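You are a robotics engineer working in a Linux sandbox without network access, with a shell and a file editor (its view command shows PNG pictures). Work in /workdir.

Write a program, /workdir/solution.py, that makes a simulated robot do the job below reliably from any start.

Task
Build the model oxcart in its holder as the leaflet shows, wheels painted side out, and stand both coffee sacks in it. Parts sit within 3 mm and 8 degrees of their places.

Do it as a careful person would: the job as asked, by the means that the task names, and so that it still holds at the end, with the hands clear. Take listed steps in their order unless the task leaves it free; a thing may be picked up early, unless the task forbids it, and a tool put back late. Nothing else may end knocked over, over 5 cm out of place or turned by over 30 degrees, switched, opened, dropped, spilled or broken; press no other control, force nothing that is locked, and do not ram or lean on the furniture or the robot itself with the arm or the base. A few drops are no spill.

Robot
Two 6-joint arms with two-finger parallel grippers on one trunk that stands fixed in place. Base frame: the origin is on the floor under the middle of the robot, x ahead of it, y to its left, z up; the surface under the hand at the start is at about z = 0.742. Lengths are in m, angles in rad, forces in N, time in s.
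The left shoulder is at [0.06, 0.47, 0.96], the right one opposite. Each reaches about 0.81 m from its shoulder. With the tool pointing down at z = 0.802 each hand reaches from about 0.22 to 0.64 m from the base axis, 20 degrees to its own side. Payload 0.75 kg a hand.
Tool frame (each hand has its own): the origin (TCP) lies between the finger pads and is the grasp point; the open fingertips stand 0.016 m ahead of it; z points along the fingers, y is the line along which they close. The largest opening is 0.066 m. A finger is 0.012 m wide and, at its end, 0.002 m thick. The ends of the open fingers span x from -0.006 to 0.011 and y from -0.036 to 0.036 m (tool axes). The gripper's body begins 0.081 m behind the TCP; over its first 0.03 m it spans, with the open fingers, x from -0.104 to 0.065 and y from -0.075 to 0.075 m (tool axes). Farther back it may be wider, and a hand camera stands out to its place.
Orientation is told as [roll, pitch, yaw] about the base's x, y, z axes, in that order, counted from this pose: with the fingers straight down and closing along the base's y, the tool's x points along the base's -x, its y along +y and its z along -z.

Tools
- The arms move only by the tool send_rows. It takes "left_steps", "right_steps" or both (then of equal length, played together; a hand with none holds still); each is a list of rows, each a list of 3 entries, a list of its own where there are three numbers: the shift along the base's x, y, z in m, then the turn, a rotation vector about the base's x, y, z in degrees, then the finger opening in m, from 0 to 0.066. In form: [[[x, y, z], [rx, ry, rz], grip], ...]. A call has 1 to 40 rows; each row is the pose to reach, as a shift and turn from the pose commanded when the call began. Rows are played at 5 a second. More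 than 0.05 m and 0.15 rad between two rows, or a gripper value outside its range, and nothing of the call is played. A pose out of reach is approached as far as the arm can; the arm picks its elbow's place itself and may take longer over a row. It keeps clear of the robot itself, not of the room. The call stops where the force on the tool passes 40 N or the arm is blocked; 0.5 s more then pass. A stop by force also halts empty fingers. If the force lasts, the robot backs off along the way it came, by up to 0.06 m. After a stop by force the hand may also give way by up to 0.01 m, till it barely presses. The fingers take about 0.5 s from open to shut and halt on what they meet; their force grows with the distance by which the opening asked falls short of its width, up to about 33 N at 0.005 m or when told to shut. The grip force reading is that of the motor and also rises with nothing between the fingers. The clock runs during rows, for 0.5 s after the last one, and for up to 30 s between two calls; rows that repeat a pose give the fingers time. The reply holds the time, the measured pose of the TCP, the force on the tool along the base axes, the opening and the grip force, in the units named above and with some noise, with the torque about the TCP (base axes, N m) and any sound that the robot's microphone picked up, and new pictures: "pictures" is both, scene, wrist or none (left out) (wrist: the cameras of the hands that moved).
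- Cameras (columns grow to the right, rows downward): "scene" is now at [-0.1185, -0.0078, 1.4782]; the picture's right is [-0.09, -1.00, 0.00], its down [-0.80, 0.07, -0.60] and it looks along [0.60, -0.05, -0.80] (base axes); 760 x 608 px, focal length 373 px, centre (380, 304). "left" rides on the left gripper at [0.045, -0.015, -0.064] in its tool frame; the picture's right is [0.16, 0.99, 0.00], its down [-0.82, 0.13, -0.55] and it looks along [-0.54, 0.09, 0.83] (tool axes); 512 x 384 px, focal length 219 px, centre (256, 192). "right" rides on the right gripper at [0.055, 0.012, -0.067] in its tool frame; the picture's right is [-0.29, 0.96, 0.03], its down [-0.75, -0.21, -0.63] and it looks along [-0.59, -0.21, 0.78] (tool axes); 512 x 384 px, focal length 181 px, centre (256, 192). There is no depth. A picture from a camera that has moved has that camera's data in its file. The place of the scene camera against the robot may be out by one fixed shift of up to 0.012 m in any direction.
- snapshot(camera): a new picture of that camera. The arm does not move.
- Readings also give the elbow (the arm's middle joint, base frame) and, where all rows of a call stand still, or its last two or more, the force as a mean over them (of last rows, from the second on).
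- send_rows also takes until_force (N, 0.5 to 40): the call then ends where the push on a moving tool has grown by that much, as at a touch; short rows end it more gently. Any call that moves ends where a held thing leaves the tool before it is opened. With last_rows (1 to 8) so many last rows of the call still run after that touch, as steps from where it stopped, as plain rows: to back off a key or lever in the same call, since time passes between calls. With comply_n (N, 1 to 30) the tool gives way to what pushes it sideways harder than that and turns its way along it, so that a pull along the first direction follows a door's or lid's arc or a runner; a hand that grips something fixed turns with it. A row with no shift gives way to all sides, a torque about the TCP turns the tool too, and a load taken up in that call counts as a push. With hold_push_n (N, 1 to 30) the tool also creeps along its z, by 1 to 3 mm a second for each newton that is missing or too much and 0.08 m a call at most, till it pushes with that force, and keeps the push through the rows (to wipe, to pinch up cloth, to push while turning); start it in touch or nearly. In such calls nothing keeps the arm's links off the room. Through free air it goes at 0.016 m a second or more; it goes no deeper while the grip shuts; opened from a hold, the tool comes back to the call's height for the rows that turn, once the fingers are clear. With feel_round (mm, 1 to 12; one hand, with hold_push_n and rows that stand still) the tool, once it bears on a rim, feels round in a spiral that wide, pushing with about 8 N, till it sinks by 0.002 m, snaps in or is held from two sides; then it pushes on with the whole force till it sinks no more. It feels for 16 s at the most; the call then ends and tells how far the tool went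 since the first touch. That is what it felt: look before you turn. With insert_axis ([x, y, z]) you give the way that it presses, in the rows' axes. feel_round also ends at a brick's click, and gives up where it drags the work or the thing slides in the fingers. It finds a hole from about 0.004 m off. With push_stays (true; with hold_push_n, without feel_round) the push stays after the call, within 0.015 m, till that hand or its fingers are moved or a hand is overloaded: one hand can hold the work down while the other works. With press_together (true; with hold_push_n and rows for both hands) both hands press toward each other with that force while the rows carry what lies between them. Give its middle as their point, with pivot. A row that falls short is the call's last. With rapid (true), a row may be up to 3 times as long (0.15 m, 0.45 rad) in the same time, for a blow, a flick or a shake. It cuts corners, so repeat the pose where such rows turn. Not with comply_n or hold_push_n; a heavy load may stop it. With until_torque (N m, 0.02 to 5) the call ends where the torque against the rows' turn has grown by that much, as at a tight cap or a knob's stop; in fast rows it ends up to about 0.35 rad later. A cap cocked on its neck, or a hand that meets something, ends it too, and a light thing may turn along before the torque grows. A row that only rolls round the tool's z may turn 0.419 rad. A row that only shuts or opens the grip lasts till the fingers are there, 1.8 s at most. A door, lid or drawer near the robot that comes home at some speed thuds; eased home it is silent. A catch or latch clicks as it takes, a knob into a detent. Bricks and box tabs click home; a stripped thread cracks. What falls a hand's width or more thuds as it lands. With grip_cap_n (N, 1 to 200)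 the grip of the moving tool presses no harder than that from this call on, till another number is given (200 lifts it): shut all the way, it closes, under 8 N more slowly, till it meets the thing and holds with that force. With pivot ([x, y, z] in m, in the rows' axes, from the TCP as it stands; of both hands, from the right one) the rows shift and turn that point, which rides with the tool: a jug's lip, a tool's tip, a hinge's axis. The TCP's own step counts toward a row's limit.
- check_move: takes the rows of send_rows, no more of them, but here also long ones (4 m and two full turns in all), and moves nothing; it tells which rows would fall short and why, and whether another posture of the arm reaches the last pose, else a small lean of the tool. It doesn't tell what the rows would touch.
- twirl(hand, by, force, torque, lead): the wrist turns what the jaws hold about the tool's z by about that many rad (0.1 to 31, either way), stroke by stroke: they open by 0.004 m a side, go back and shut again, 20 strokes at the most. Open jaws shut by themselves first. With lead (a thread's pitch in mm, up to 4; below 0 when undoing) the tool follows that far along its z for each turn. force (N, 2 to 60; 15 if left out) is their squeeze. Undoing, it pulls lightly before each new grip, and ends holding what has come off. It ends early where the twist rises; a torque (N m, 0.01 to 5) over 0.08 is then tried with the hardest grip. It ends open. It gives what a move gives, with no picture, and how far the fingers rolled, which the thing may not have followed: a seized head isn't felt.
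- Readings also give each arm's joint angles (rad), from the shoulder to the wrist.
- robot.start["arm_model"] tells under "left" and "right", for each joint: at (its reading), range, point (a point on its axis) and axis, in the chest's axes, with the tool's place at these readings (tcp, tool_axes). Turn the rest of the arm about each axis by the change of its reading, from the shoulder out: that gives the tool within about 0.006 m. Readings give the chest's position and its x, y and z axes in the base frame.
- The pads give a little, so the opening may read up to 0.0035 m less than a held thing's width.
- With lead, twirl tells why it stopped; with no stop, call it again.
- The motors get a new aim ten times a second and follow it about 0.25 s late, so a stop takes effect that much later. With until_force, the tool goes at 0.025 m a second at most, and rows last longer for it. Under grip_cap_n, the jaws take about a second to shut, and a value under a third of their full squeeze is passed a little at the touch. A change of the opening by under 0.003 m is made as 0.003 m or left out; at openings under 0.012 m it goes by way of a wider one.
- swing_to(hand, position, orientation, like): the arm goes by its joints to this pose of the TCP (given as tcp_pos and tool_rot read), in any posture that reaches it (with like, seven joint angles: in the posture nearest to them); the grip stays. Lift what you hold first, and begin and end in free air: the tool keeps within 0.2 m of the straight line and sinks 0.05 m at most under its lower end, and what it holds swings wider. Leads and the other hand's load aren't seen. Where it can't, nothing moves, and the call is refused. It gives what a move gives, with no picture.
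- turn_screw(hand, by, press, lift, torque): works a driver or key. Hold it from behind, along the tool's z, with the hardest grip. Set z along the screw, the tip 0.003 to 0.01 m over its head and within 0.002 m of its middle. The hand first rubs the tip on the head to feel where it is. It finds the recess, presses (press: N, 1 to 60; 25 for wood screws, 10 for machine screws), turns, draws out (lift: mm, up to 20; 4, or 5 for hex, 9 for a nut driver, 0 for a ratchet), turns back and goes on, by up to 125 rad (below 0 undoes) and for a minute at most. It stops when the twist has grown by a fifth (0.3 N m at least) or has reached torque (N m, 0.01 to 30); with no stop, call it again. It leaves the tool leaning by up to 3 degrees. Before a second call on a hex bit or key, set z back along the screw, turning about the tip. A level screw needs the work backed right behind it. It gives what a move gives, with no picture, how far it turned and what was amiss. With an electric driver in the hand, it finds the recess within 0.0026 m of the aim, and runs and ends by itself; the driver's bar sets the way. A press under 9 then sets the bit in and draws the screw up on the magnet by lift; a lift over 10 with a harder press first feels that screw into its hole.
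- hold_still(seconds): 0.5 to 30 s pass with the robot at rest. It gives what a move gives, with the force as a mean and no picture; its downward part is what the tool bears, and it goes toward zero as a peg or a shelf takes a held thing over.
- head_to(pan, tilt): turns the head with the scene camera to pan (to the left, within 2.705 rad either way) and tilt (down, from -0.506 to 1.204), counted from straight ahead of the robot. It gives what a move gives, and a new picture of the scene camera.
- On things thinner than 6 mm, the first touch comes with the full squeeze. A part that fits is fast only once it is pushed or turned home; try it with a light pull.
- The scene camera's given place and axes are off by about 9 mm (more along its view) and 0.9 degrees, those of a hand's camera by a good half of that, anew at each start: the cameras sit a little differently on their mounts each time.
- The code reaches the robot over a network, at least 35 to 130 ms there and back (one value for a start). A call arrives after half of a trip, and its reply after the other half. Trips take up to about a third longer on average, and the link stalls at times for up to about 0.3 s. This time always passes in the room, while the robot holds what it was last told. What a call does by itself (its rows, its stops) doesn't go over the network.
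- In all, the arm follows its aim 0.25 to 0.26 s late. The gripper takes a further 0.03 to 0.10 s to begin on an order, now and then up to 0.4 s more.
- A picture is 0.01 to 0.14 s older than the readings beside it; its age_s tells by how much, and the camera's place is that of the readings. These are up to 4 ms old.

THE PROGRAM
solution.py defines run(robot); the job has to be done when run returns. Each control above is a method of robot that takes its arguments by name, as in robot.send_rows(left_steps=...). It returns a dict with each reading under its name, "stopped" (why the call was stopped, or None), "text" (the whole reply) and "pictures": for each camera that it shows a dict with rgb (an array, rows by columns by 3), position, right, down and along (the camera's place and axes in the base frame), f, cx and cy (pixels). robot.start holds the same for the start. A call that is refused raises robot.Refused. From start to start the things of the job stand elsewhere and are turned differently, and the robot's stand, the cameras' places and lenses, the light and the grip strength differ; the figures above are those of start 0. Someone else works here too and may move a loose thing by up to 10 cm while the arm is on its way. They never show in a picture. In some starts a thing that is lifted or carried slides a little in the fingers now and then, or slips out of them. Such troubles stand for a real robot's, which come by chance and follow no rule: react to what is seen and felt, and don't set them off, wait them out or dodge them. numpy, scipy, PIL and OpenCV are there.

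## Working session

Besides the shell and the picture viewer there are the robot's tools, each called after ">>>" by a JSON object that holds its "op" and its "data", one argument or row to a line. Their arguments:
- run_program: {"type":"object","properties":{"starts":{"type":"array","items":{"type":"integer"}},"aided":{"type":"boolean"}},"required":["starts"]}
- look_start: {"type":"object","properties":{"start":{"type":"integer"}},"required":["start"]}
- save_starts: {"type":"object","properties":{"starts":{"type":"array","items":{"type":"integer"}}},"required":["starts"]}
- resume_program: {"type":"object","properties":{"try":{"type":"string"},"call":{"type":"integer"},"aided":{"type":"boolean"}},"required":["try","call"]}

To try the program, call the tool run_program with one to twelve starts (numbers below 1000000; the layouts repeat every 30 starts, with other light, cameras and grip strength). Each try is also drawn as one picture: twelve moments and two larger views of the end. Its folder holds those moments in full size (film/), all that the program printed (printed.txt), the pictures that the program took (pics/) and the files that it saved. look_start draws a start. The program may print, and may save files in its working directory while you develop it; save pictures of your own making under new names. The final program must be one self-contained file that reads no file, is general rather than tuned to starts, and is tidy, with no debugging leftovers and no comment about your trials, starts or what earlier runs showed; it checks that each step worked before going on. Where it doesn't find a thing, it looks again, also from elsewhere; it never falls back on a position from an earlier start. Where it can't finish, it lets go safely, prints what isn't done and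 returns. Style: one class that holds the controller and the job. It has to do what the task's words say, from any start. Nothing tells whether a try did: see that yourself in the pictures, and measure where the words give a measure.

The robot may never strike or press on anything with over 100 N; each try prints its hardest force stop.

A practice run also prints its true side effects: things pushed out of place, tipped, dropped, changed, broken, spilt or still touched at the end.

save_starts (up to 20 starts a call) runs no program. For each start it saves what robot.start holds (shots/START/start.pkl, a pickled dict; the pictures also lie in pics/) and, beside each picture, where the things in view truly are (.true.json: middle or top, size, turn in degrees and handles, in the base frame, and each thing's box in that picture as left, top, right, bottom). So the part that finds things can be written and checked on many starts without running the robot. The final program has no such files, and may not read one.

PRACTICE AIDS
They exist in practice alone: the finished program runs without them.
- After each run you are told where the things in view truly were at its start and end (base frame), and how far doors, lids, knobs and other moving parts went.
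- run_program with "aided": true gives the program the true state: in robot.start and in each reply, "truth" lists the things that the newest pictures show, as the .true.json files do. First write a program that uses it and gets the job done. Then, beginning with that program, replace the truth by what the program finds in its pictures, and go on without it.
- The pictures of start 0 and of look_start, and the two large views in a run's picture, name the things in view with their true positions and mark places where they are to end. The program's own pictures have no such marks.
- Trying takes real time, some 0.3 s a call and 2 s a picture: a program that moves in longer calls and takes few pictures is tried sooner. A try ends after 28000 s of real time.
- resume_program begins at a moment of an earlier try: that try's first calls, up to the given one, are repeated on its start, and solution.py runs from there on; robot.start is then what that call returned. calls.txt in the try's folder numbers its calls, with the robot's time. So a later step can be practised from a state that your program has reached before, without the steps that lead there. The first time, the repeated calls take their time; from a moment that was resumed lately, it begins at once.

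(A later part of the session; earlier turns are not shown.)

```bash
cd /workdir; ls; ls src dev tmp | head -100; wc -l src/*.py
```

```text
dev
old
pics
runs
shots
solution.py
src
src_bak1
start0
tmp
dev:
base0.py
bundle.py
debug.py
ed.py
fake.py
lib.py
load.py
mk.sh
off.py
par.json
shapes_p.py
t_job.py
t_probe.py
t_survey.py
t_sysid.py

src:
10_geom.py
20_solids.py
25_models.py
30_vision.py
40_kin.py
45_job.py
50_class.py
60_see.py
65_find.py
70_plan.py
75_act.py
80_work.py
90_run.py

tmp:
Ws.pkl
a.txt
all.txt
am.py
am2.py
am3.py
an.py
an2.py
arm.pkl
armx.pkl
b.txt
b0.py
b1.py
b2.py
b3.py
b4.py
b5.py
b6.py
ba0.py
carts.py
cls.py
crop.py
det.py
dr.py
e1.py
e2.py
e3.py
e4.py
e5.py
e6.py
e7.py
e8.py
e9.py
ex.py
f2.py
f3.py
fake
fing.py
k.py
leaf0.pkl
leaf1.pkl
leaf10.pkl
leaf11.pkl
leaf12.pkl
leaf13.pkl
leaf2.pkl
leaf20.pkl
leaf22.pkl
leaf23.pkl
leaf24.pkl
leaf25.pkl
leaf6.pkl
leaf8.pkl
lf.py
ls.py
m.png
m2.png
mont.py
pk.py
pl.py
reach.py
rm.py
rm1.png
rm12.png
rm2.png
rm20.png
rm22.png
   102 src/10_geom.py
   125 src/20_solids.py
    94 src/25_models.py
   238 src/30_vision.py
    63 src/40_kin.py
    80 src/45_job.py
   218 src/50_class.py
   231 src/60_see.py
   135 src/65_find.py
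   313 src/70_plan.py
   197 src/75_act.py
    72 src/80_work.py
     3 src/90_run.py
  1871 total
```

```bash
cd /workdir; cat src/10_geom.py src/45_job.py src/50_class.py
```

```text
"""Builds the model oxcart with two soft arms, guided by model-based vision."""
import itertools
from types import SimpleNamespace as Record

import cv2
import numpy as np
from scipy.spatial import ConvexHull

MM = 0.001
DEG = np.pi / 180
UP = np.array([0.0, 0.0, 1.0])


# ---------------------------------------------------------------- poses

def dot(a, b):
    return np.einsum("...i,...i->...", a, b)


def norm(vector):
    return np.sqrt(dot(vector, vector))


def grey(colours):
    return (colours[..., :1] + colours[..., 1:2] + colours[..., 2:]) / 3


def turn(vector):
    return cv2.Rodrigues(np.array(vector, float))[0]


def turn_vector(rotation):
    r = rotation
    skew = 0.5 * np.array([r[2, 1] - r[1, 2], r[0, 2] - r[2, 0], r[1, 0] - r[0, 1]])
    sine, cosine = norm(skew), 0.5 * (r[0, 0] + r[1, 1] + r[2, 2] - 1)
    if sine < 1e-6:
        return skew if cosine > 0 else cv2.Rodrigues(r[:3, :3].copy())[0].ravel()
    return skew * np.arctan2(sine, cosine) / sine


def rx(angle):
    return turn([angle, 0, 0])


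def ry(angle):
    return turn([0, angle, 0])


def rz(angle):
    return turn([0, 0, angle])


def pose(rotation=None, place=(0, 0, 0)):
    result = np.eye(4)
    if rotation is not None:
        result[:3, :3] = rotation
    result[:3, 3] = place
    return result


def shift(vector):
    return pose(place=vector)


def inverse(frame):
    back = frame[:3, :3].T
    return pose(back, -back @ frame[:3, 3])


def nudged(frame, twist):
    """The frame shifted by twist[:3] and turned about its own origin by twist[3:]."""
    return pose(turn(twist[3:]) @ frame[:3, :3], frame[:3, 3] + twist[:3])


def twist_between(start, end):
    return np.r_[end[:3, 3] - start[:3, 3], turn_vector(end[:3, :3] @ start[:3, :3].T)]


def apply(frame, points):
    return np.asarray(points, float) @ frame[:3, :3].T + frame[:3, 3]


def unit(vector):
    return vector / (norm(vector)[..., None] + 1e-12)


def wrap(angle, period=2 * np.pi):
    return (angle + period / 2) % period - period / 2


def bearing(vector):
    return np.arctan2(vector[1], vector[0])


def angle_between(a, b):
    return np.arccos(np.clip(unit(a) @ unit(b), -1, 1))


def aim(heading, lean, roll=0.0):
    """Tool axes with the fingers leaning from straight down toward a heading."""
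    return rz(heading) @ ry(np.pi - lean) @ rz(roll)


# ---------------------------------------------------------------- the job's data

# Where each hand looks at first: x and y in mm (no y: along the cart), heading from the arm's own and lean
# of the view in degrees, distance in mm, and wrist roll in degrees.
SURVEY = [(-40, None, 0, 30, 300, 0), (-20, None, 35, 50, 200, -40), (10, None, 60, 60, 220, -120),
          (-30, None, 0, 65, 200, -160), (-120, None, -30, 45, 180, -90), (330, 170, 0, 15, 260, -30),
          (330, 400, 0, 20, 260, 0), (380, 330, 70, 50, 280, 0),
          (590, 400, 0, 20, 260, 0), (620, 170, 0, 15, 260, 30),
          (90, None, -50, 35, 200, 60), (20, None, -45, 65, 220, 130), (0, None, 0, 20, 170, 20)]


# How each thing can lie: its turn, and the angle about the vertical after which it looks the same.
UPRIGHT, ON_SIDE, UPSIDE_DOWN = np.eye(3), rx(QUARTER), rx(np.pi)
LIES = {"block": [(UPRIGHT, 360)], "rack": [(UPRIGHT, 360)], "wheel": [(UPRIGHT, 1), (UPSIDE_DOWN, 1)],
        "collar": [(UPRIGHT, 1), (ON_SIDE, 180)], "pin": [(ON_SIDE, 360)], "post": [(ON_SIDE, 360)],
        "side board": [(ON_SIDE, 360)], "end board": [(ON_SIDE, 360)], "sack": [(UPRIGHT, 1), (ON_SIDE, 360)],
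        "yoke": [(UPRIGHT, 180), (ON_SIDE, 360), (UPSIDE_DOWN, 180)]}
# Into how many equal poses each part can be turned about its own z.
SYMMETRY = {"wheel": 24, "collar": 24, "pin": 24, "sack": 24, "post": 1, "side board": 2, "end board": 2, "yoke": 2}
X, Y, Z = np.eye(3)


def fan(point, closing, toward, widest, width, room=99, cost=0.0):
    """Grips round a point, tilted from one direction; room is how far the fingertips may pass the point."""
    grips = []
    for angle, sign in itertools.product(np.arange(-widest, widest + 1, 11) * DEG, (1, -1)):
        z = turn(closing * angle) @ toward
        axes = np.c_[np.cross(sign * closing, z), sign * closing, z]
        bite = min(4.5, (room - 4.85 * abs(np.sin(angle))) / max(np.cos(angle), 0.1))
        grips.append((point, pose(axes, -axes @ [3.5 * MM, 0, (16.8 - bite) * MM]), width, cost + 0.3 * angle ** 2))
    return grips


def board_grips(half):
    return [*(fan((u * half, 0, 47 - 11 * u * u), Y, -Z, 77, 4.8, cost=abs(u)) for u in (-0.55, 0, 0.55)),
            *(fan((k * (half - 9), 0, 16), Y, -k * X, 44, 4.8, cost=1) for k in (1, -1)),
            *(fan((0, k * 2.4, 28.1), Z, -k * Y, 33, 56.3, 4.6, 2) for k in (1, -1))]


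GRIPS = {kind: [np.array(column) for column in zip(*sum(fans, []))] for kind, fans in {
    "wheel": [fan((0, 0, 15), Y, -Z, 55, 25.8, 6.2), fan((44, 0, 3.85), Z, -X, 66, 7.7, cost=2)],
    "collar": [fan((0, 0, 5), Y, -Z, 55, 21.8, 4.3), fan((0, 0, 4.1), Y, -X, 44, 21.8, cost=2)],
    "pin": [fan((0, 0, 6), X, -Y, 55, 11.4, 5), fan((0, 0, -2.9), Z, -Y, 55, 33.8, 5, 4),
            *(fan((0, 0, 6), ry(k * skew * DEG) @ X, -Y, 55, width, 5, skew / 8)
              for skew, width in ((15, 14), (30, 15.5), (45, 16.5), (60, 18)) for k in (1, -1))],
    "post": [fan((0, 0, z), closing, -Z, widest, 15.8, cost=cost)
             for z, widest, cost in ((42, 88, 0), (14, 110, 0.5)) for closing in (X, Y)],
    "side board": board_grips(55.2), "end board": board_grips(33.2),
    "yoke": [*(fan((x, 0, 14), Y, -Z, 66, 15.4, cost=abs(x) / 60) for x in (-57, -27, 27, 57)),
             *(fan((x, 0, 15), rz(k * skew * DEG) @ Y, -Z, 55, width, cost=skew / 6)
               for x in (-30, 30) for skew, width in ((20, 20), (45, 32)) for k in (1, -1)),
             *(fan((x, 0, 14), Y, Z, 44, 15.4, cost=2) for x in (-35, 35)),
             *(fan((x, 0, 15.2), Z, k * Y, 44, 12.5, 6.5, 2) for x in (-35, 35) for k in (1, -1))],
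    "sack": [fan((0, 0, 65), Y, -Z, 55, 20), fan((0, 0, 35), Y, -Z, 110, 43.2, cost=1)],
}.items()}


def goal(kind, place, rotation, depth, way=Z, tip=0.0, drops=(0,), guides=()):
    """Where a part belongs on the cart, from which way and over what depth it goes in.

    tip is the z of its leading end, drops are heights from which it may slide home by itself, and
    guides are the numbers of the earlier goals whose parts it enters.
    """
    return Record(kind=kind, place=np.array(place, float), rotation=rotation, depth=depth, way=way, tip=tip * Z,
                  drops=drops, guides=guides)


SLIDES = (0, 12, 24, 34, 42)
LEAFLET = [
    *(goal("wheel", (0, k * SHOULDER_Y, AXLE_Z), rx(-k * QUARTER), 50.5, k * Y) for k in (1, -1)),
    *(goal("collar", (0, k * 77, AXLE_Z), rx(-k * QUARTER), 27.1, k * Y) for k in (1, -1)),
    *(goal("pin", (0, k * AXLE_HOLE, -19.9), UPRIGHT, 19.8, tip=-19.8) for k in (1, -1)),
    *(goal("post", (*SOCKETS[k], 0), rz(k * QUARTER), 11.8, tip=-11.8) for k in (2, 1, 3, 0)),
    *(goal("side board", (0, k * 38.05, 0), UPRIGHT, 55.6, drops=SLIDES, guides=g) for k, g in ((1, (6, 8)), (-1, (7, 9)))),
    *(goal("end board", (k * 60.1, 0, 0), rz(QUARTER), 55.6, drops=SLIDES, guides=g) for k, g in ((1, (6, 7)), (-1, (8, 9)))),
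    goal("yoke", (POLE_HOLE, 0, -20.9), rz(QUARTER), 6.9),
    goal("pin", (POLE_HOLE, 0, -5.3), UPRIGHT, 19.8, tip=-19.8, guides=(14,)),
    *(goal("sack", (k * 26, 0, 0), UPRIGHT, 58, drops=(0, 8)) for k in (1, -1)),
]

# ---------------------------------------------------------------- the controller and the job

SCALE, CART = 0, slice(1, 5)
MOUNT = {"scene": slice(5, 11), "left": slice(11, 17), "right": slice(17, 23)}
OFFSETS = {"left": slice(23, 29), "right": slice(29, 35)}
STRAY = np.array([1.2, 1.0, 1.0, 3.0, 3.0, 3.0]) * 1e-3
# How far a body may be from where it is thought to be, in mm and degrees; in the tool's axes if it is held.
FIXED, SEATED, LYING = (0.01,) * 6, (0.5, 0.5, 0.3, 1.2, 1.2, 3), (3, 3, 1, 0.7, 0.7, 5)
JUST_TAKEN, HELD, LET_GO = (2, 1, 2, 3, 6, 3), (0.8, 0.5, 0.8, 1.5, 3, 1.5), (1.5, 1.5, 2, 3, 3, 4)


class Trouble(Exception):
    """A step went wrong; it may be tried again."""


class OxcartBuilder:
    def __init__(self, robot):
        self.robot = robot
        self.rng = np.random.default_rng(1)
        self.arms = {side: Record(side=side, grip=WIDE, held=None, width=0.0, stray=np.zeros(6), way=np.zeros(6, int),
                                  bias=np.zeros((2, 6))) for side in SIDES}
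        self.tuning = np.zeros(35)
        self.tuning[SCALE] = 1
        self.table = 0.742
        self.bodies = []
        self.add_body("base plate", np.eye(4), 1)
        self.note(robot.start)
        for arm in self.arms.values():
            arm.aim = arm.read + lead(arm.read).mean(axis=0)
            arm.mount = inverse(links(arm.side, arm.read)[2]) @ self.stated_eye(robot.start["pictures"][arm.side])

    # ------------------------------------------------------------ what is where

    def note(self, reply):
        for side, arm in self.arms.items():
            if side + "_finger_gap" in reply:
                coarse = np.delete(reply[side + "_joint angles"], 2) * READING_SIGNS[side]
                fine = joints_for(side, pose(links(side, coarse)[2][:3, :3], reply[side + "_tcp_pos"]))
                arm.read = fine if np.abs(fine - coarse).max() < 0.004 else coarse
                arm.gap = reply[side + "_finger_gap"]
        return reply

    @property
    def mm(self):
        """One millimetre of the models, in metres."""
        return self.tuning[SCALE] * MM

    def joints(self, arm):
        return arm.read + self.tuning[OFFSETS[arm.side]] + arm.stray

    def tool(self, arm):
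        return links(arm.side, self.joints(arm))[2]

    def where(self, body):
        return self.tool(body.holder) @ body.pose if body.holder else body.pose

    def solid(self, body, frame=None):
        return body.shape, scaled(self.where(body) if frame is None else frame, body.size or self.tuning[SCALE])

    def robot_solids(self, side):
        return arm_solids(side, self.joints(self.arms[side]), self.arms[side].gap)

    def scenery(self, *without):
        return [self.solid(body) for body in self.bodies
                if body.known and not body.holder and not any(body is other for other in without)]

    def obstacles(self, arm):
        return [self.solid(body) for body in self.bodies
                if body.known and body.holder is not arm] + self.robot_solids(OTHER[arm.side])

    def room(self, movers, obstacles, far=20.0):
        """The least gap in mm from the movers to the obstacles and the table."""
        lowest = min(apply(matrix, shape.corners)[:, 2].min() for shape, matrix in movers)
        return clearance(movers, obstacles, min(far, (lowest - self.table) / MM))

    def arm_room(self, arm, joints, obstacles, far=20.0):
        movers = arm_solids(arm.side, joints, arm.gap)[:4]
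        if arm.held:
            movers.append(self.solid(arm.held, links(arm.side, joints)[2] @ arm.held.pose))
        return self.room(movers, obstacles, far)

    def add_body(self, kind, frame=None, size=None):
        body = Record(kind=kind, shape=SHAPES[kind], pose=frame, holder=None, known=frame is not None,
                      home=None, entered=None, stocked=None, signs=0, size=size)
        self.bodies.append(body)
        return body

    # ------------------------------------------------------------ moving

    def play(self, arm, aims, **options):
        """Sends joint aims as rows."""
        steps = [arm.aim]
        for joints in aims:
            twist = twist_between(links(arm.side, steps[-1])[2], links(arm.side, joints)[2])
            steps += list(np.linspace(steps[-1], joints, 2 + int(max(norm(twist[:3]) / 0.045, norm(twist[3:]) / 0.14)))[1:])
        for first in range(1, len(steps), 40):
            part, start = steps[first:first + 40], links(arm.side, arm.aim)[2]
            twists = [twist_between(start, links(arm.side, joints)[2]) for joints in part]
            rows = [[twist[:3].tolist(), (twist[3:] / DEG).tolist(), float(arm.grip)] for twist in twists]
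            reply = self.note(self.robot.send_rows(**{arm.side + "_steps": rows}, **options))
            arm.aim = part[-1]
            if reply["stopped"] or np.abs(arm.aim - arm.read).max() > 0.12:
                self.reset_aim(arm)
                raise Trouble(reply["stopped"] or "the arm is held back")

    def follow(self, arm, path, pace=0.03, free=True):
        """Moves along true joint angles, leading each joint by what its friction holds back.

        pace is the tool's way per row. In free air the lag that is left corrects the next move.
        """
        path = np.array([self.joints(arm), *path])
        if not np.isfinite(path).all():
            raise Trouble("out of reach")
        path = np.vstack([path[:1]] + [np.linspace(a, b, 2 + int(np.abs(b - a).max() / 0.1))[1:]
                                       for a, b in zip(path, path[1:])])
        tools = [links(arm.side, joints)[2] for joints in path]
        twists = np.array([twist_between(a, b) for a, b in zip(tools, tools[1:])])
        effort = np.r_[0, np.cumsum(np.max([norm(twists[:, :3]) / pace, norm(twists[:, 3:]) / 0.115,
                                            np.abs(np.diff(path, axis=0)).max(axis=1) / 0.16], axis=0) + 1e-6)]
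        count = int(effort[-1] + 1.5 * np.sqrt(min(effort[-1], 5))) + 1
        speed = np.minimum(np.minimum(np.arange(count) + 1, count - np.arange(count)), 4)
        wanted = np.array([np.interp(np.cumsum(speed) / speed.sum() * effort[-1], effort, joint) for joint in path.T]).T
        aims, reached, moved = [arm.aim], arm.read.copy(), np.zeros(6, bool)
        for joints in wanted - (path[0] - arm.read):
            moving = np.abs(joints - reached) > np.where(moved & ((joints > reached) == arm.way), 0, 6e-4)
            arm.way = np.where(moving, joints > reached, arm.way)
            aims.append(np.where(moving, joints + np.choose(arm.way, lead(joints) + arm.bias), aims[-1]))
            reached, moved = np.where(moving, joints, reached), moved | moving
        self.play(arm, aims[1:] + aims[-1:])
        if free:
            miss = (reached - arm.read) * moved
            arm.bias = np.clip(arm.bias + miss * np.where(arm.way == [[0], [1]], 0.35, 0.15), -0.012, 0.012)

    def glide(self, arm, *tools, pace=0.012, free=True):
        """Moves the tool in straight lines."""
        frames = [self.tool(arm)]
        for tool in tools:
            start = frames[-1]
            twist = twist_between(start, tool)
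            frames += [nudged(start, twist * u) for u in np.linspace(0, 1, 2 + int(norm(twist[:3]) / 0.01))[1:]]
        self.follow(arm, joints_for(arm.side, np.array(frames[1:])), pace, free)

    def reach(self, arm, tool, tolerance=1.2):
        """Glides to a pose, and again until the readings are within so many mm of it."""
        for attempt in range(7):
            self.glide(arm, tool, pace=0.008)
            if norm((self.tool(arm) - tool) @ [*FINGER_TIPS, 1]) < tolerance * (1 + attempt / 6) * MM:
                break

    def route(self, arm, goal):
        """Joint angles along a way to the goal that is clear of everything known, grown from both ends."""
        start, obstacles = self.joints(arm), self.obstacles(arm)
        ends = [(joints, self.arm_room(arm, joints, obstacles)) for joints in (start, goal)]
        lever = np.array([650, 650, 450, 200, 220, 110])

        def is_clear(a, b, care=1.0):
            for joints in self.rng.permutation(np.linspace(a, b, 3 + int(norm((b - a) * lever) / 18))):
                margin = min([18 * care] + [min(0.6 * care * room, room - 1) + 0.08 * care * norm((joints - end) * lever)
                                            for end, room in ends])
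                if self.arm_room(arm, joints, obstacles, margin + 1) < margin:
                    return False
            return True

        if is_clear(start, goal):
            return [goal]
        trees = [[start]], [[goal]]
        for attempt in range(600):
            grown, other, care = trees[attempt % 2], trees[1 - attempt % 2], 1 - attempt / 900
            path = grown[0] if attempt < 6 else grown[int(len(grown) * self.rng.uniform() ** 2)]
            tool = links(arm.side, path[-1])[2]
            way = 0.045 * (1 + attempt // 2) * UP if attempt < 6 else 0.025 * (self.rng.normal(size=3) + UP - tool[:3, 2])
            joints = joints_for(arm.side, shift(way) @ tool)
            if not np.abs(joints - path[-1]).max() < 1.2 or attempt > 12 and self.rng.uniform() < 0.4:
                joints = path[-1] + self.rng.uniform(size=6) * self.rng.uniform() * (self.parking(arm) - path[-1])
            if is_clear(path[-1], joints, care):
                grown.append(path + [joints])
                for far in other[:1] + other[1:][-3:]:
                    if is_clear(joints, far[-1], care):
                        whole = grown[-1] + far[::-1]
                        return (whole[::-1] if attempt % 2 else whole)[1:]
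        raise Trouble("no clear way")

    def travel(self, arm, goal):
        if not np.isfinite(goal).all():
            raise Trouble("out of reach")
        route, fading = self.route(arm, goal), np.exp(-norm(goal - self.joints(arm)))
        arm.stray, arm.bias = arm.stray * fading, arm.bias * fading
        self.follow(arm, route)

    def set_grip(self, arm, opening, **options):
        arm.grip = min(opening, WIDE)
        self.play(arm, [arm.aim] * 3, **options)

    def parking(self, arm):
        return np.array([0.0, -0.45, 1.9, 0, 1.4, 0]) + 0.15 * np.sign(SHOULDERS[arm.side][1]) * np.eye(6)[0]

    def park(self, arm):
        if np.abs(self.joints(arm) - self.parking(arm))[:3].max() > 0.1:
            self.travel(arm, self.parking(arm))

    def make_way(self, arm):
        """Parks the other arm, and this one before it if it bars the way."""
        try:
            self.park(self.arms[OTHER[arm.side]])
        except Trouble:
            self.park(arm)
            self.park(self.arms[OTHER[arm.side]])

    def reset_aim(self, arm):
        """Makes the robot's commanded pose the one that the rows are counted from."""
        arm.aim = arm.read + lead(arm.read).mean(axis=0)
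        tool = links(arm.side, arm.aim)[2]
        r = tool[:3, :3] @ ry(np.pi)
        angles = [np.arctan2(r[2, 1], r[2, 2]), -np.arcsin(r[2, 0]), np.arctan2(r[1, 0], r[0, 0])]
        self.note(self.robot.swing_to(hand=arm.side, position=tool[:3, 3].tolist(), orientation=list(map(float, angles)),
                                      like=np.insert(arm.aim * READING_SIGNS[arm.side], 2, 0).tolist()))
```

```bash
cd /workdir; cat src/70_plan.py
```

```text
    # ------------------------------------------------------------ planning

    def goal_frame(self, target, height=0.0):
        return self.cart.pose @ pose(target.rotation, (target.place + height * target.way) * self.mm)

    def ghosts(self):
        """The room that the parts still to come will take up, the wheels' way on included."""
        return [(SHAPES[target.kind], scaled(self.goal_frame(target, height), self.tuning[SCALE]))
                for target in LEAFLET if not self.part_at(target)
                for height in (range(0, 70, 13) if target.kind == "wheel" else [0])]

    def part_at(self, target):
        return next((body for body in self.bodies if body.home is target), None)

    @staticmethod
    def symmetries(kind):
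        return np.array([pose(rz(2 * np.pi * k / SYMMETRY[kind])) for k in range(SYMMETRY[kind])])

    def grips(self, body):
        """The tool's poses on the body; the last one is the present grip if it is held."""
        points, tools, widths, costs = GRIPS[body.kind]
        tools, widths = tools.copy(), widths * self.mm
        tools[:, :3, 3] += points * self.mm
        if body.holder:
            tools, widths, costs = np.r_[tools, [inverse(body.pose)]], np.r_[widths, body.holder.width], np.r_[costs, 0]
        return Record(tools=tools, widths=widths, costs=costs, slop=1.5 * (np.arange(len(tools)) >= len(points)))

    def options(self, body, grips, frames, costs=0.0, shifts=np.zeros((1, 3))):
        """Every way in which an arm reaches the body at these poses, each pose moved by each shift."""
        turned = np.array(frames)[:, None] @ self.symmetries(body.kind)
        tools = turned[:, :, None] @ grips.tools
        up, height = tools[..., 2, :3], (tools[..., 2, 3] - self.table) / MM
        palm = height + (up @ SHAPES["palm"].corners.T).min(axis=-1)
        up = np.where([0, 1, 0], -np.abs(up), up)
        tips = height + (up @ SHAPES["finger"].corners.T).min(axis=-1) + up[..., 1] * (grips.widths / MM / 2 + 4)
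        floor = min(apply(self.solid(body, frames[0])[1], body.shape.corners)[:, 2].min() - self.table, 0) / MM
        frame, variant, grip = np.nonzero((palm > floor + 4 - grips.slop) & (tips > floor - grips.slop))
        cost = (costs + np.zeros(len(frames)))[frame] + grips.costs[grip] + 0.1 * np.maximum(12 - palm[frame, variant, grip], 0)
        tools = np.repeat(tools[frame, variant, grip][:, None], len(shifts), axis=1)
        tools[..., :3, 3] += shifts
        cost = cost[:, None] + np.array([strain(joints_for(side, tools)) for side in SIDES])
        side, row, moved = np.nonzero(np.isfinite(cost))
        return Record(side=side, grip=grip[row], frame=frame[row], tool=tools[row, moved], cost=cost[side, row, moved],
                      station=frame[row] * len(shifts) + moved, stations=len(frames) * len(shifts), steps={})

    def rest_options(self, body, grips):
        """The ways to lay the body down on a free spot of the table."""
        spots = np.array(list(itertools.product(np.arange(0.2, 0.56, 0.025), np.arange(-0.5, 0.51, 0.025), [0])))
        spots = spots[(spots[:, :2] @ self.tabletop[:, :2].T + self.tabletop[:, 2] < -body.shape.radius * MM).all(axis=1)]
        space = np.min([distance_to(shape, apply(np.linalg.inv(matrix), spots + (self.table + height) * UP))
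                        for shape, matrix in self.scenery(body) + self.ghosts() for height in (0.005, 0.07)], axis=0)
        space = space - body.shape.radius
        merit = np.minimum(space, 50) + self.rng.uniform(0, 25, len(spots)) - 25 * np.abs(spots[:, 1])
        spots = spots[np.argsort(-merit)[:45]]
        lies = [(rz(angle * DEG) @ rotation, 3 * number) for number, (rotation, period) in
                enumerate(LIES[body.kind][:2 if body.kind == "collar" else 1]) for angle in range(0, period, 20)]
        dislike = 8 * (body.kind in ("post", "side board", "end board"))
        return self.options(body, grips, [self.resting(body.shape, rotation, self.table * UP) for rotation, _ in lies],
                            np.array([cost + dislike for _, cost in lies]), spots)

    def hand_room(self, side, tool, gap, obstacles):
        """The room in mm round the fingers and round the rest of the arm."""
        joints = joints_for(side, tool)
        if not np.isfinite(joints).all():
            return -99, -99
        solids = arm_solids(side, joints, gap)
        return clearance(solids[:2], obstacles, 4), self.room(solids[2:4], obstacles, 12)

    def way_out(self, side, tool, gap, obstacles, ways, slop, load=None, hindrances=()):
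        """The first of the ways (lists of shifts) that is clear for hand and load, and a cost for how tight it is."""
        for shifts in ways:
            cost, joints = 0.0, joints_for(side, np.array([tool, shift(shifts[-1]) @ tool]))
            stops = np.vstack([np.linspace(a, b, 2 + int(norm(b - a) / 0.012))
                               for a, b in zip([0.003 * unit(shifts[0]), *shifts], shifts)])
            for stop in stops if np.abs(joints[1] - joints[0]).max() < 0.8 else ():
                fingers, palm = self.hand_room(side, shift(stop) @ tool, gap, obstacles)
                if fingers < 1 - slop or palm < 4 - slop or (
                        load and clearance([(load[0], shift(stop) @ load[1])], hindrances, 3) < 1):
                    break
                cost = max(cost, 0.7 * max(2.5 - fingers, 0) + 0.2 * (12 - palm))
            else:
                if np.abs(joints[1] - joints[0]).max() < 0.8:
                    return shifts, cost
        return None, np.inf

    def station(self, body, grips, options, index, obstacles, target=None, taking=False):
        """Works out one option: how the hand comes and goes, both empty and loaded."""
        side, grip, tool = SIDES[options.side[index]], options.grip[index], options.tool[index]
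        step = Record(action=self.pick if taking else self.fit_in if target else self.lay_down, arm=self.arms[side],
                      tool=tool, frame=tool @ inverse(grips.tools[grip]), width=grips.widths[grip], cost=np.inf,
                      target=target, drop=target.drops[options.frame[index]] if target and not taking else 0)
        solid, slop = self.solid(body, step.frame), grips.slop[grip]
        back, level = -tool[:3, 2], unit(-tool[:3, 2] * [1, 1, 0])
        for slack, dislike in ((0.007, 0), (0.004, 1)) if taking else ((0.005, 0), (0.003, 0.5)):
            step.opening = min(step.width + 2 * slack, WIDE)
            fingers, palm = self.hand_room(side, tool, step.opening, obstacles + [solid])
            if fingers > -0.5 - slop and palm > 4 - slop:
                step.empty, cost = self.way_out(side, tool, step.opening, obstacles + [solid],
                                                [[0.04 * way] for way in (back, UP, unit(back + level))], slop)
                step.cost = cost + dislike
                if np.isfinite(cost):
                    break
        if np.isfinite(step.cost):
            ways = [[0.035 * UP], *([0.007 * UP, 0.01 * UP + 0.06 * rz(a) @ level] for a in (0, -0.8, 0.8))]
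            hindrances = obstacles
            if target:
                way = self.cart.pose[:3, :3] @ target.way
                inside = max((self.goal_frame(target, target.depth) - step.frame)[:3, 3] @ way, 0)
                ways = [[(inside + 0.016) * way], [(inside + 0.003) * way, (inside + 0.005) * way + 0.025 * UP]]
                hindrances = self.scenery(body, self.cart, *(other for other in self.bodies if other.home))
            elif body.stocked and taking:
                ways, hindrances = ways[:1], []
            step.loaded, cost = self.way_out(side, tool, step.width, obstacles, ways, slop, solid, hindrances)
            step.cost += cost / 2
        return step

    def meeting(self, body, grips, giver, given, variant, taken):
        """Works out where and how one hand passes the body to the other."""
        sides = SIDES[giver], SIDES[1 - giver]
        tools = grips.tools[given], self.symmetries(body.kind)[variant] @ grips.tools[taken]
        gaps = np.minimum(grips.widths[[given, taken]] + [0.01, 0.014], WIDE)
        step = Record(action=self.hand_over, arm=self.arms[sides[1]], width=grips.widths[taken], opening=gaps[1], cost=np.inf)
        for backs in ((0, 0), (0, 0.012), (0.012, 0), (0, 0.035), (0.035, 0)):
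            first, second = (fingers_at(tool @ shift(-back * Z), gap) + [(SHAPES["palm"], scaled(tool @ shift(-back * Z)))]
                             for tool, gap, back in zip(tools, gaps, backs))
            if clearance(first, second, 7) < 6 or clearance(second, [self.solid(body, np.eye(4))], 3) < 2:
                return step
        frames = np.array([pose(turn(unit(self.rng.normal(size=3)) * self.rng.uniform(0, 1) ** 0.4 * np.pi)) for _ in range(800)] * 8)
        frames[:, :3, 3] = self.rng.uniform([0.2, -0.25, 0.08], [0.42, 0.25, 0.24], (len(frames), 3)) + self.table * UP
        joints = [joints_for(side, frames @ tool) for side, tool in zip(sides, tools)]
        over = apply(inverse(self.cart.pose), frames[:, :3, 3])
        cost = sum(strain(joints_for(side, frames @ tool @ shift(-back * Z)))
                   for side, tool in zip(sides, tools) for back in (0, 0.04))
        cost += 8 * (frames[:, 2, 3] - self.table) + 0.7 * ((np.abs(over[:, 1]) < 0.08) & (over[:, 0] > -0.24))
        cost += 0.15 * sum(np.nan_to_num(np.abs(angles[:, 3])) for angles in joints)
        for index in np.argsort(cost)[:40]:
            if np.isfinite(cost[index]) and all(self.room(arm_solids(side, angles[index], WIDE)[:4], self.scenery(body), 26) > 25
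                                                for side, angles in zip(sides, joints)):
                if self.room([self.solid(body, frames[index])], self.scenery(body), 26) > 25:
                    step.frame, step.tool, step.cost = frames[index], frames[index] @ tools[1], max(cost[index] - 3, 0) / 2
                    step.empty = [-0.04 * step.tool[:3, 2]]
                    break
        return step

    def choices(self, body, target):
        """All that may be done with the body on its way to the target."""
        grips = self.grips(body)
        lay = self.rest_options(body, grips)
        turned = self.symmetries(body.kind)[:, None] @ grips.tools
        facing = dot(grips.tools[:, None, None, :3, 2], turned[..., :3, 2])
        apart = norm((grips.tools[:, None, None] - turned) @ [*FINGER_TIPS, 1])
        passing = np.where((facing < 0.35) & (apart > 0.02), 7 + 2 * np.maximum(facing + 0.4, 0) + grips.costs, np.inf)
        passing[..., grips.slop > 0] = np.inf
        take = Record(**{**vars(lay), "cost": self.taking_cost(lay) + np.where(grips.slop[lay.grip] > 0, np.inf, 6), "steps": {}})
        fit = self.options(body, grips, [self.goal_frame(target, drop) for drop in target.drops], np.array(target.drops) / 8)
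        return Record(grips=grips, lay=lay, take=take, fit=fit, passing=np.array([passing, passing]), meetings={})

    @staticmethod
    def taking_cost(options):
        """A camera that hangs below the fingers sees little of what they are to take."""
        return options.cost + 1.5 * np.maximum(-options.tool[:, 2, 0], 0)

    @staticmethod
    def prospects(choices):
        """The cost still to come for each hand and grip, and for each place of rest, with 0 to 2 new grips."""
        lay, take, fit = choices.lay, choices.take, choices.fit
        holds, rests = [np.full((2, len(choices.grips.tools)), np.inf)], []
        np.minimum.at(holds[0], (fit.side, fit.grip), fit.cost)
        for _ in range(2):
            rests.append(np.full(lay.stations, np.inf))
            np.minimum.at(rests[-1], take.station, take.cost + holds[-1][take.side, take.grip])
            hold = np.minimum(holds[-1], (choices.passing + holds[-1][::-1, None, None]).min(axis=(2, 3)))
            np.minimum.at(hold.ravel(), lay.side * hold.shape[1] + lay.grip, lay.cost + rests[-1][lay.station])
            holds.append(hold)
        return holds, rests

    def plan(self, body, target, aside=False):
        """The cheapest clear chain of steps that takes the body to the target, by way of the table if aside."""
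        choices = self.choices(body, target)
        grips, lay, take, fit = choices.grips, choices.lay, choices.take, choices.fit
        first = self.options(body, grips, [self.where(body)])
        first.cost = self.taking_cost(first)
        near, later = self.scenery(body), self.scenery(body) + self.ghosts()

        def choose(options, costs, *details):
            index = costs.argmin() if len(costs) else None
            if index is None or not np.isfinite(costs[index]):
                raise Trouble("no way to bring the " + body.kind)
            if index not in options.steps:
                options.steps[index] = self.station(body, grips, options, index, *details)
                options.cost[index] += options.steps[index].cost
                surprises.append(options.steps[index].cost)
            chain.append(options.steps[index])
            return options.side[index], options.grip[index], options.station[index]

        for tries in range(1500):
            (holds, rests), chain, surprises = self.prospects(choices), [], [0.0]
            if aside:
                holds[2][:] = np.inf
                np.minimum.at(holds[2], (lay.side, lay.grip), lay.cost + rests[1][lay.station])
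            if body.holder:
                side, grip = SIDES.index(body.holder.side), len(grips.tools) - 1
            else:
                side, grip, _ = choose(first, first.cost + holds[2][first.side, first.grip], near, body.entered, True)
            for left in (1, 0, -1):
                if np.isinf(sum(surprises)):
                    break
                fitting = np.where((fit.side == side) & (fit.grip == grip), fit.cost, np.inf)
                forced = aside and left == 1
                if left < 0 or not forced and holds[0][side, grip] <= holds[left + 1][side, grip]:
                    choose(fit, fitting, near, target)
                    break
                laying = np.where((lay.side == side) & (lay.grip == grip), lay.cost + rests[left][lay.station], np.inf)
                passing = choices.passing[side, grip] + holds[left][1 - side]
                if forced or laying.min(initial=np.inf) <= passing.min():
                    spot = choose(lay, laying, near)[2]
                    side, grip, _ = choose(take, np.where(take.station == spot, take.cost + holds[left][take.side, take.grip],
                                                          np.inf), later if aside else near, None, True)
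                else:
                    key = (side, grip, *np.unravel_index(passing.argmin(), passing.shape))
                    if key not in choices.meetings:
                        choices.meetings[key] = self.meeting(body, grips, *key)
                        choices.passing[key] += choices.meetings[key].cost
                        surprises.append(choices.meetings[key].cost)
                    chain.append(choices.meetings[key])
                    side, grip = 1 - side, key[3]
            if sum(surprises) <= 0.3 + 0.02 * tries:
                self.tries = tries  # DEV
                return chain
        raise Trouble("no way to bring the " + body.kind)

    def rough_room(self, tools, gap, obstacles, far=15.0):
        """About how much room in mm the hand has at each of many poses."""
        hand = fingers_at(np.eye(4), gap) + [(SHAPES["palm"], scaled(np.eye(4)))]
        probes = np.vstack([apply(matrix, np.r_[shape.corners, shape.probes[::12]]) for shape, matrix in hand])
        points = probes @ tools[:, :3, :3].transpose(0, 2, 1) + tools[:, None, :3, 3]
        room = np.minimum((points[..., 2] - self.table) / MM, far)
        for shape, matrix in obstacles:
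            local = apply(np.linalg.inv(matrix), points)
            near = (np.abs(local - shape.middle) < shape.half + far).all(axis=-1)
            room[near] = np.minimum(room[near], distance_to(shape, local[near]))
        return room[:, probes[:, 2] < 0].min(axis=1)

    def touches(self, point, obstacles):
        """The arms and tool poses that bring the shut fingertips to a point, those with most room first."""
        angles = self.rng.uniform([-np.pi, 0, -np.pi], [np.pi, 1, np.pi], (30000, 3))
        tools = np.array([pose(aim(heading, lean ** 0.6, roll), point) for heading, lean, roll in angles]) @ shift(-FINGER_ENDS)
        found = []
        for side in SIDES:
            cost = strain(joints_for(side, tools)) + 2 * np.maximum(-tools[:, 2, 0], 0)
            index = np.flatnonzero(np.isfinite(cost))[:2500]
            found += [(cost[k] - room, side, k) for k, room in zip(index, self.rough_room(tools[index], 0, obstacles)) if room > 2]
        return [(self.arms[side], tools[k]) for _, side, k in sorted(found)[:80]]

    def plan_drag(self, body, strokes):
        """How the shut fingers can draw a body over the table by one of the strokes, the earlier the better."""
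        carried = [other for other in self.bodies if other.stocked is body]
        solid, obstacles, others = self.solid(body), self.scenery(body), self.scenery(body, *carried)
        point = apply(solid[1], body.shape.core)
        point[2] = apply(solid[1], body.shape.corners)[:, 2].min() + (0.011 if body.shape.radius > 40 else 0.003)
        hooked = body.kind == "collar" and abs(body.pose[2, 2]) > 0.9
        touches = self.touches(point, others)
        for stroke in strokes:
            swept = [(body.shape, shift(u * stroke + 0.003 * UP) @ solid[1]) for u in np.linspace(0.2, 1, 5)]
            for arm, tool in touches if clearance(swept, others, 1) > 0 else ():
                while not hooked and clearance(fingers_at(tool, 0), [solid] + [self.solid(other) for other in carried], 4) < 3:
                    tool = shift(-0.003 * unit(stroke)) @ tool
                back = -tool[:3, 2]
                empty, _ = self.way_out(arm.side, tool, 0, obstacles, [[0.008 * UP, 0.008 * UP + 0.03 * way]
                                                                       for way in (UP, back, unit(stroke))], 1.5)
                if empty and self.way_out(arm.side, tool, 0, others, [[stroke, *(stroke + empty)]], 1.5)[0]:
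                    return Record(action=self.drag, arm=arm, tool=tool, frame=body.pose, stroke=stroke, empty=empty, cost=0)
        raise Trouble("no way to reach the " + body.kind)

    def strokes_into_the_open(self, body):
        """Shifts of a body over the table, first those that bring it nearer to an arm and clear of the rest."""
        strokes = np.array([rz(angle * DEG) @ [length, 0, 0] for length in (0.07, 0.045, 0.025) for angle in range(0, 360, 20)])
        core, obstacles, merits = apply(self.solid(body)[1], body.shape.core), self.scenery(body), []
        axes = [pose(aim(heading * DEG, lean * DEG)) for heading in range(0, 360, 15) for lean in (5, 20, 30, 40, 50)]
        for stroke in strokes:
            tools = shift(core + stroke) @ axes @ shift(-FINGER_TIPS)
            tools = tools[np.isfinite([joints_for(side, tools) for side in SIDES]).any(axis=(0, 2))]
            merits.append(np.exp(self.rough_room(tools, 0.03, obstacles, 10) / 4).sum() * self.rng.uniform(1, 1.3))
        return strokes[np.argsort(merits)[::-1]]

    def choose_part(self, target):
        """The free part for the target that leaves the best ones for the like targets."""
        targets = [target] + [other for other in LEAFLET
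                              if other.kind == target.kind and other is not target and not self.part_at(other)]
        bodies = [body for body in self.bodies if body.kind == target.kind and not body.home]
        costs = np.full((len(targets), len(bodies)), 60.0)
        for row, other in zip(costs, targets):
            choices = self.choices(bodies[0], other)
            hold = self.prospects(choices)[0][2]
            for number, body in enumerate(bodies):
                if body.known:
                    first = self.options(body, choices.grips, [body.pose])
                    row[number] = (self.taking_cost(first) + hold[first.side, first.grip]).min(initial=60)
        costs[0] *= 1.01
        return bodies[min(itertools.permutations(range(len(bodies))), key=lambda order: costs[:, order].trace())[0]]

    def will_be_shut_in(self, body):
        """Whether the growing cart would hit the body or make it hard to take."""
        grips, ghosts = self.grips(body), self.ghosts()
        if clearance([self.solid(body)], ghosts) < 12:
            return True
        options = self.options(body, grips, [body.pose])
        for index in np.argsort(self.taking_cost(options))[:40]:
            now = self.station(body, grips, options, index, self.scenery(body), None, True).cost
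            if self.station(body, grips, options, index, self.scenery(body) + ghosts, None, True).cost < now + 0.5:
                return False
        return True
```

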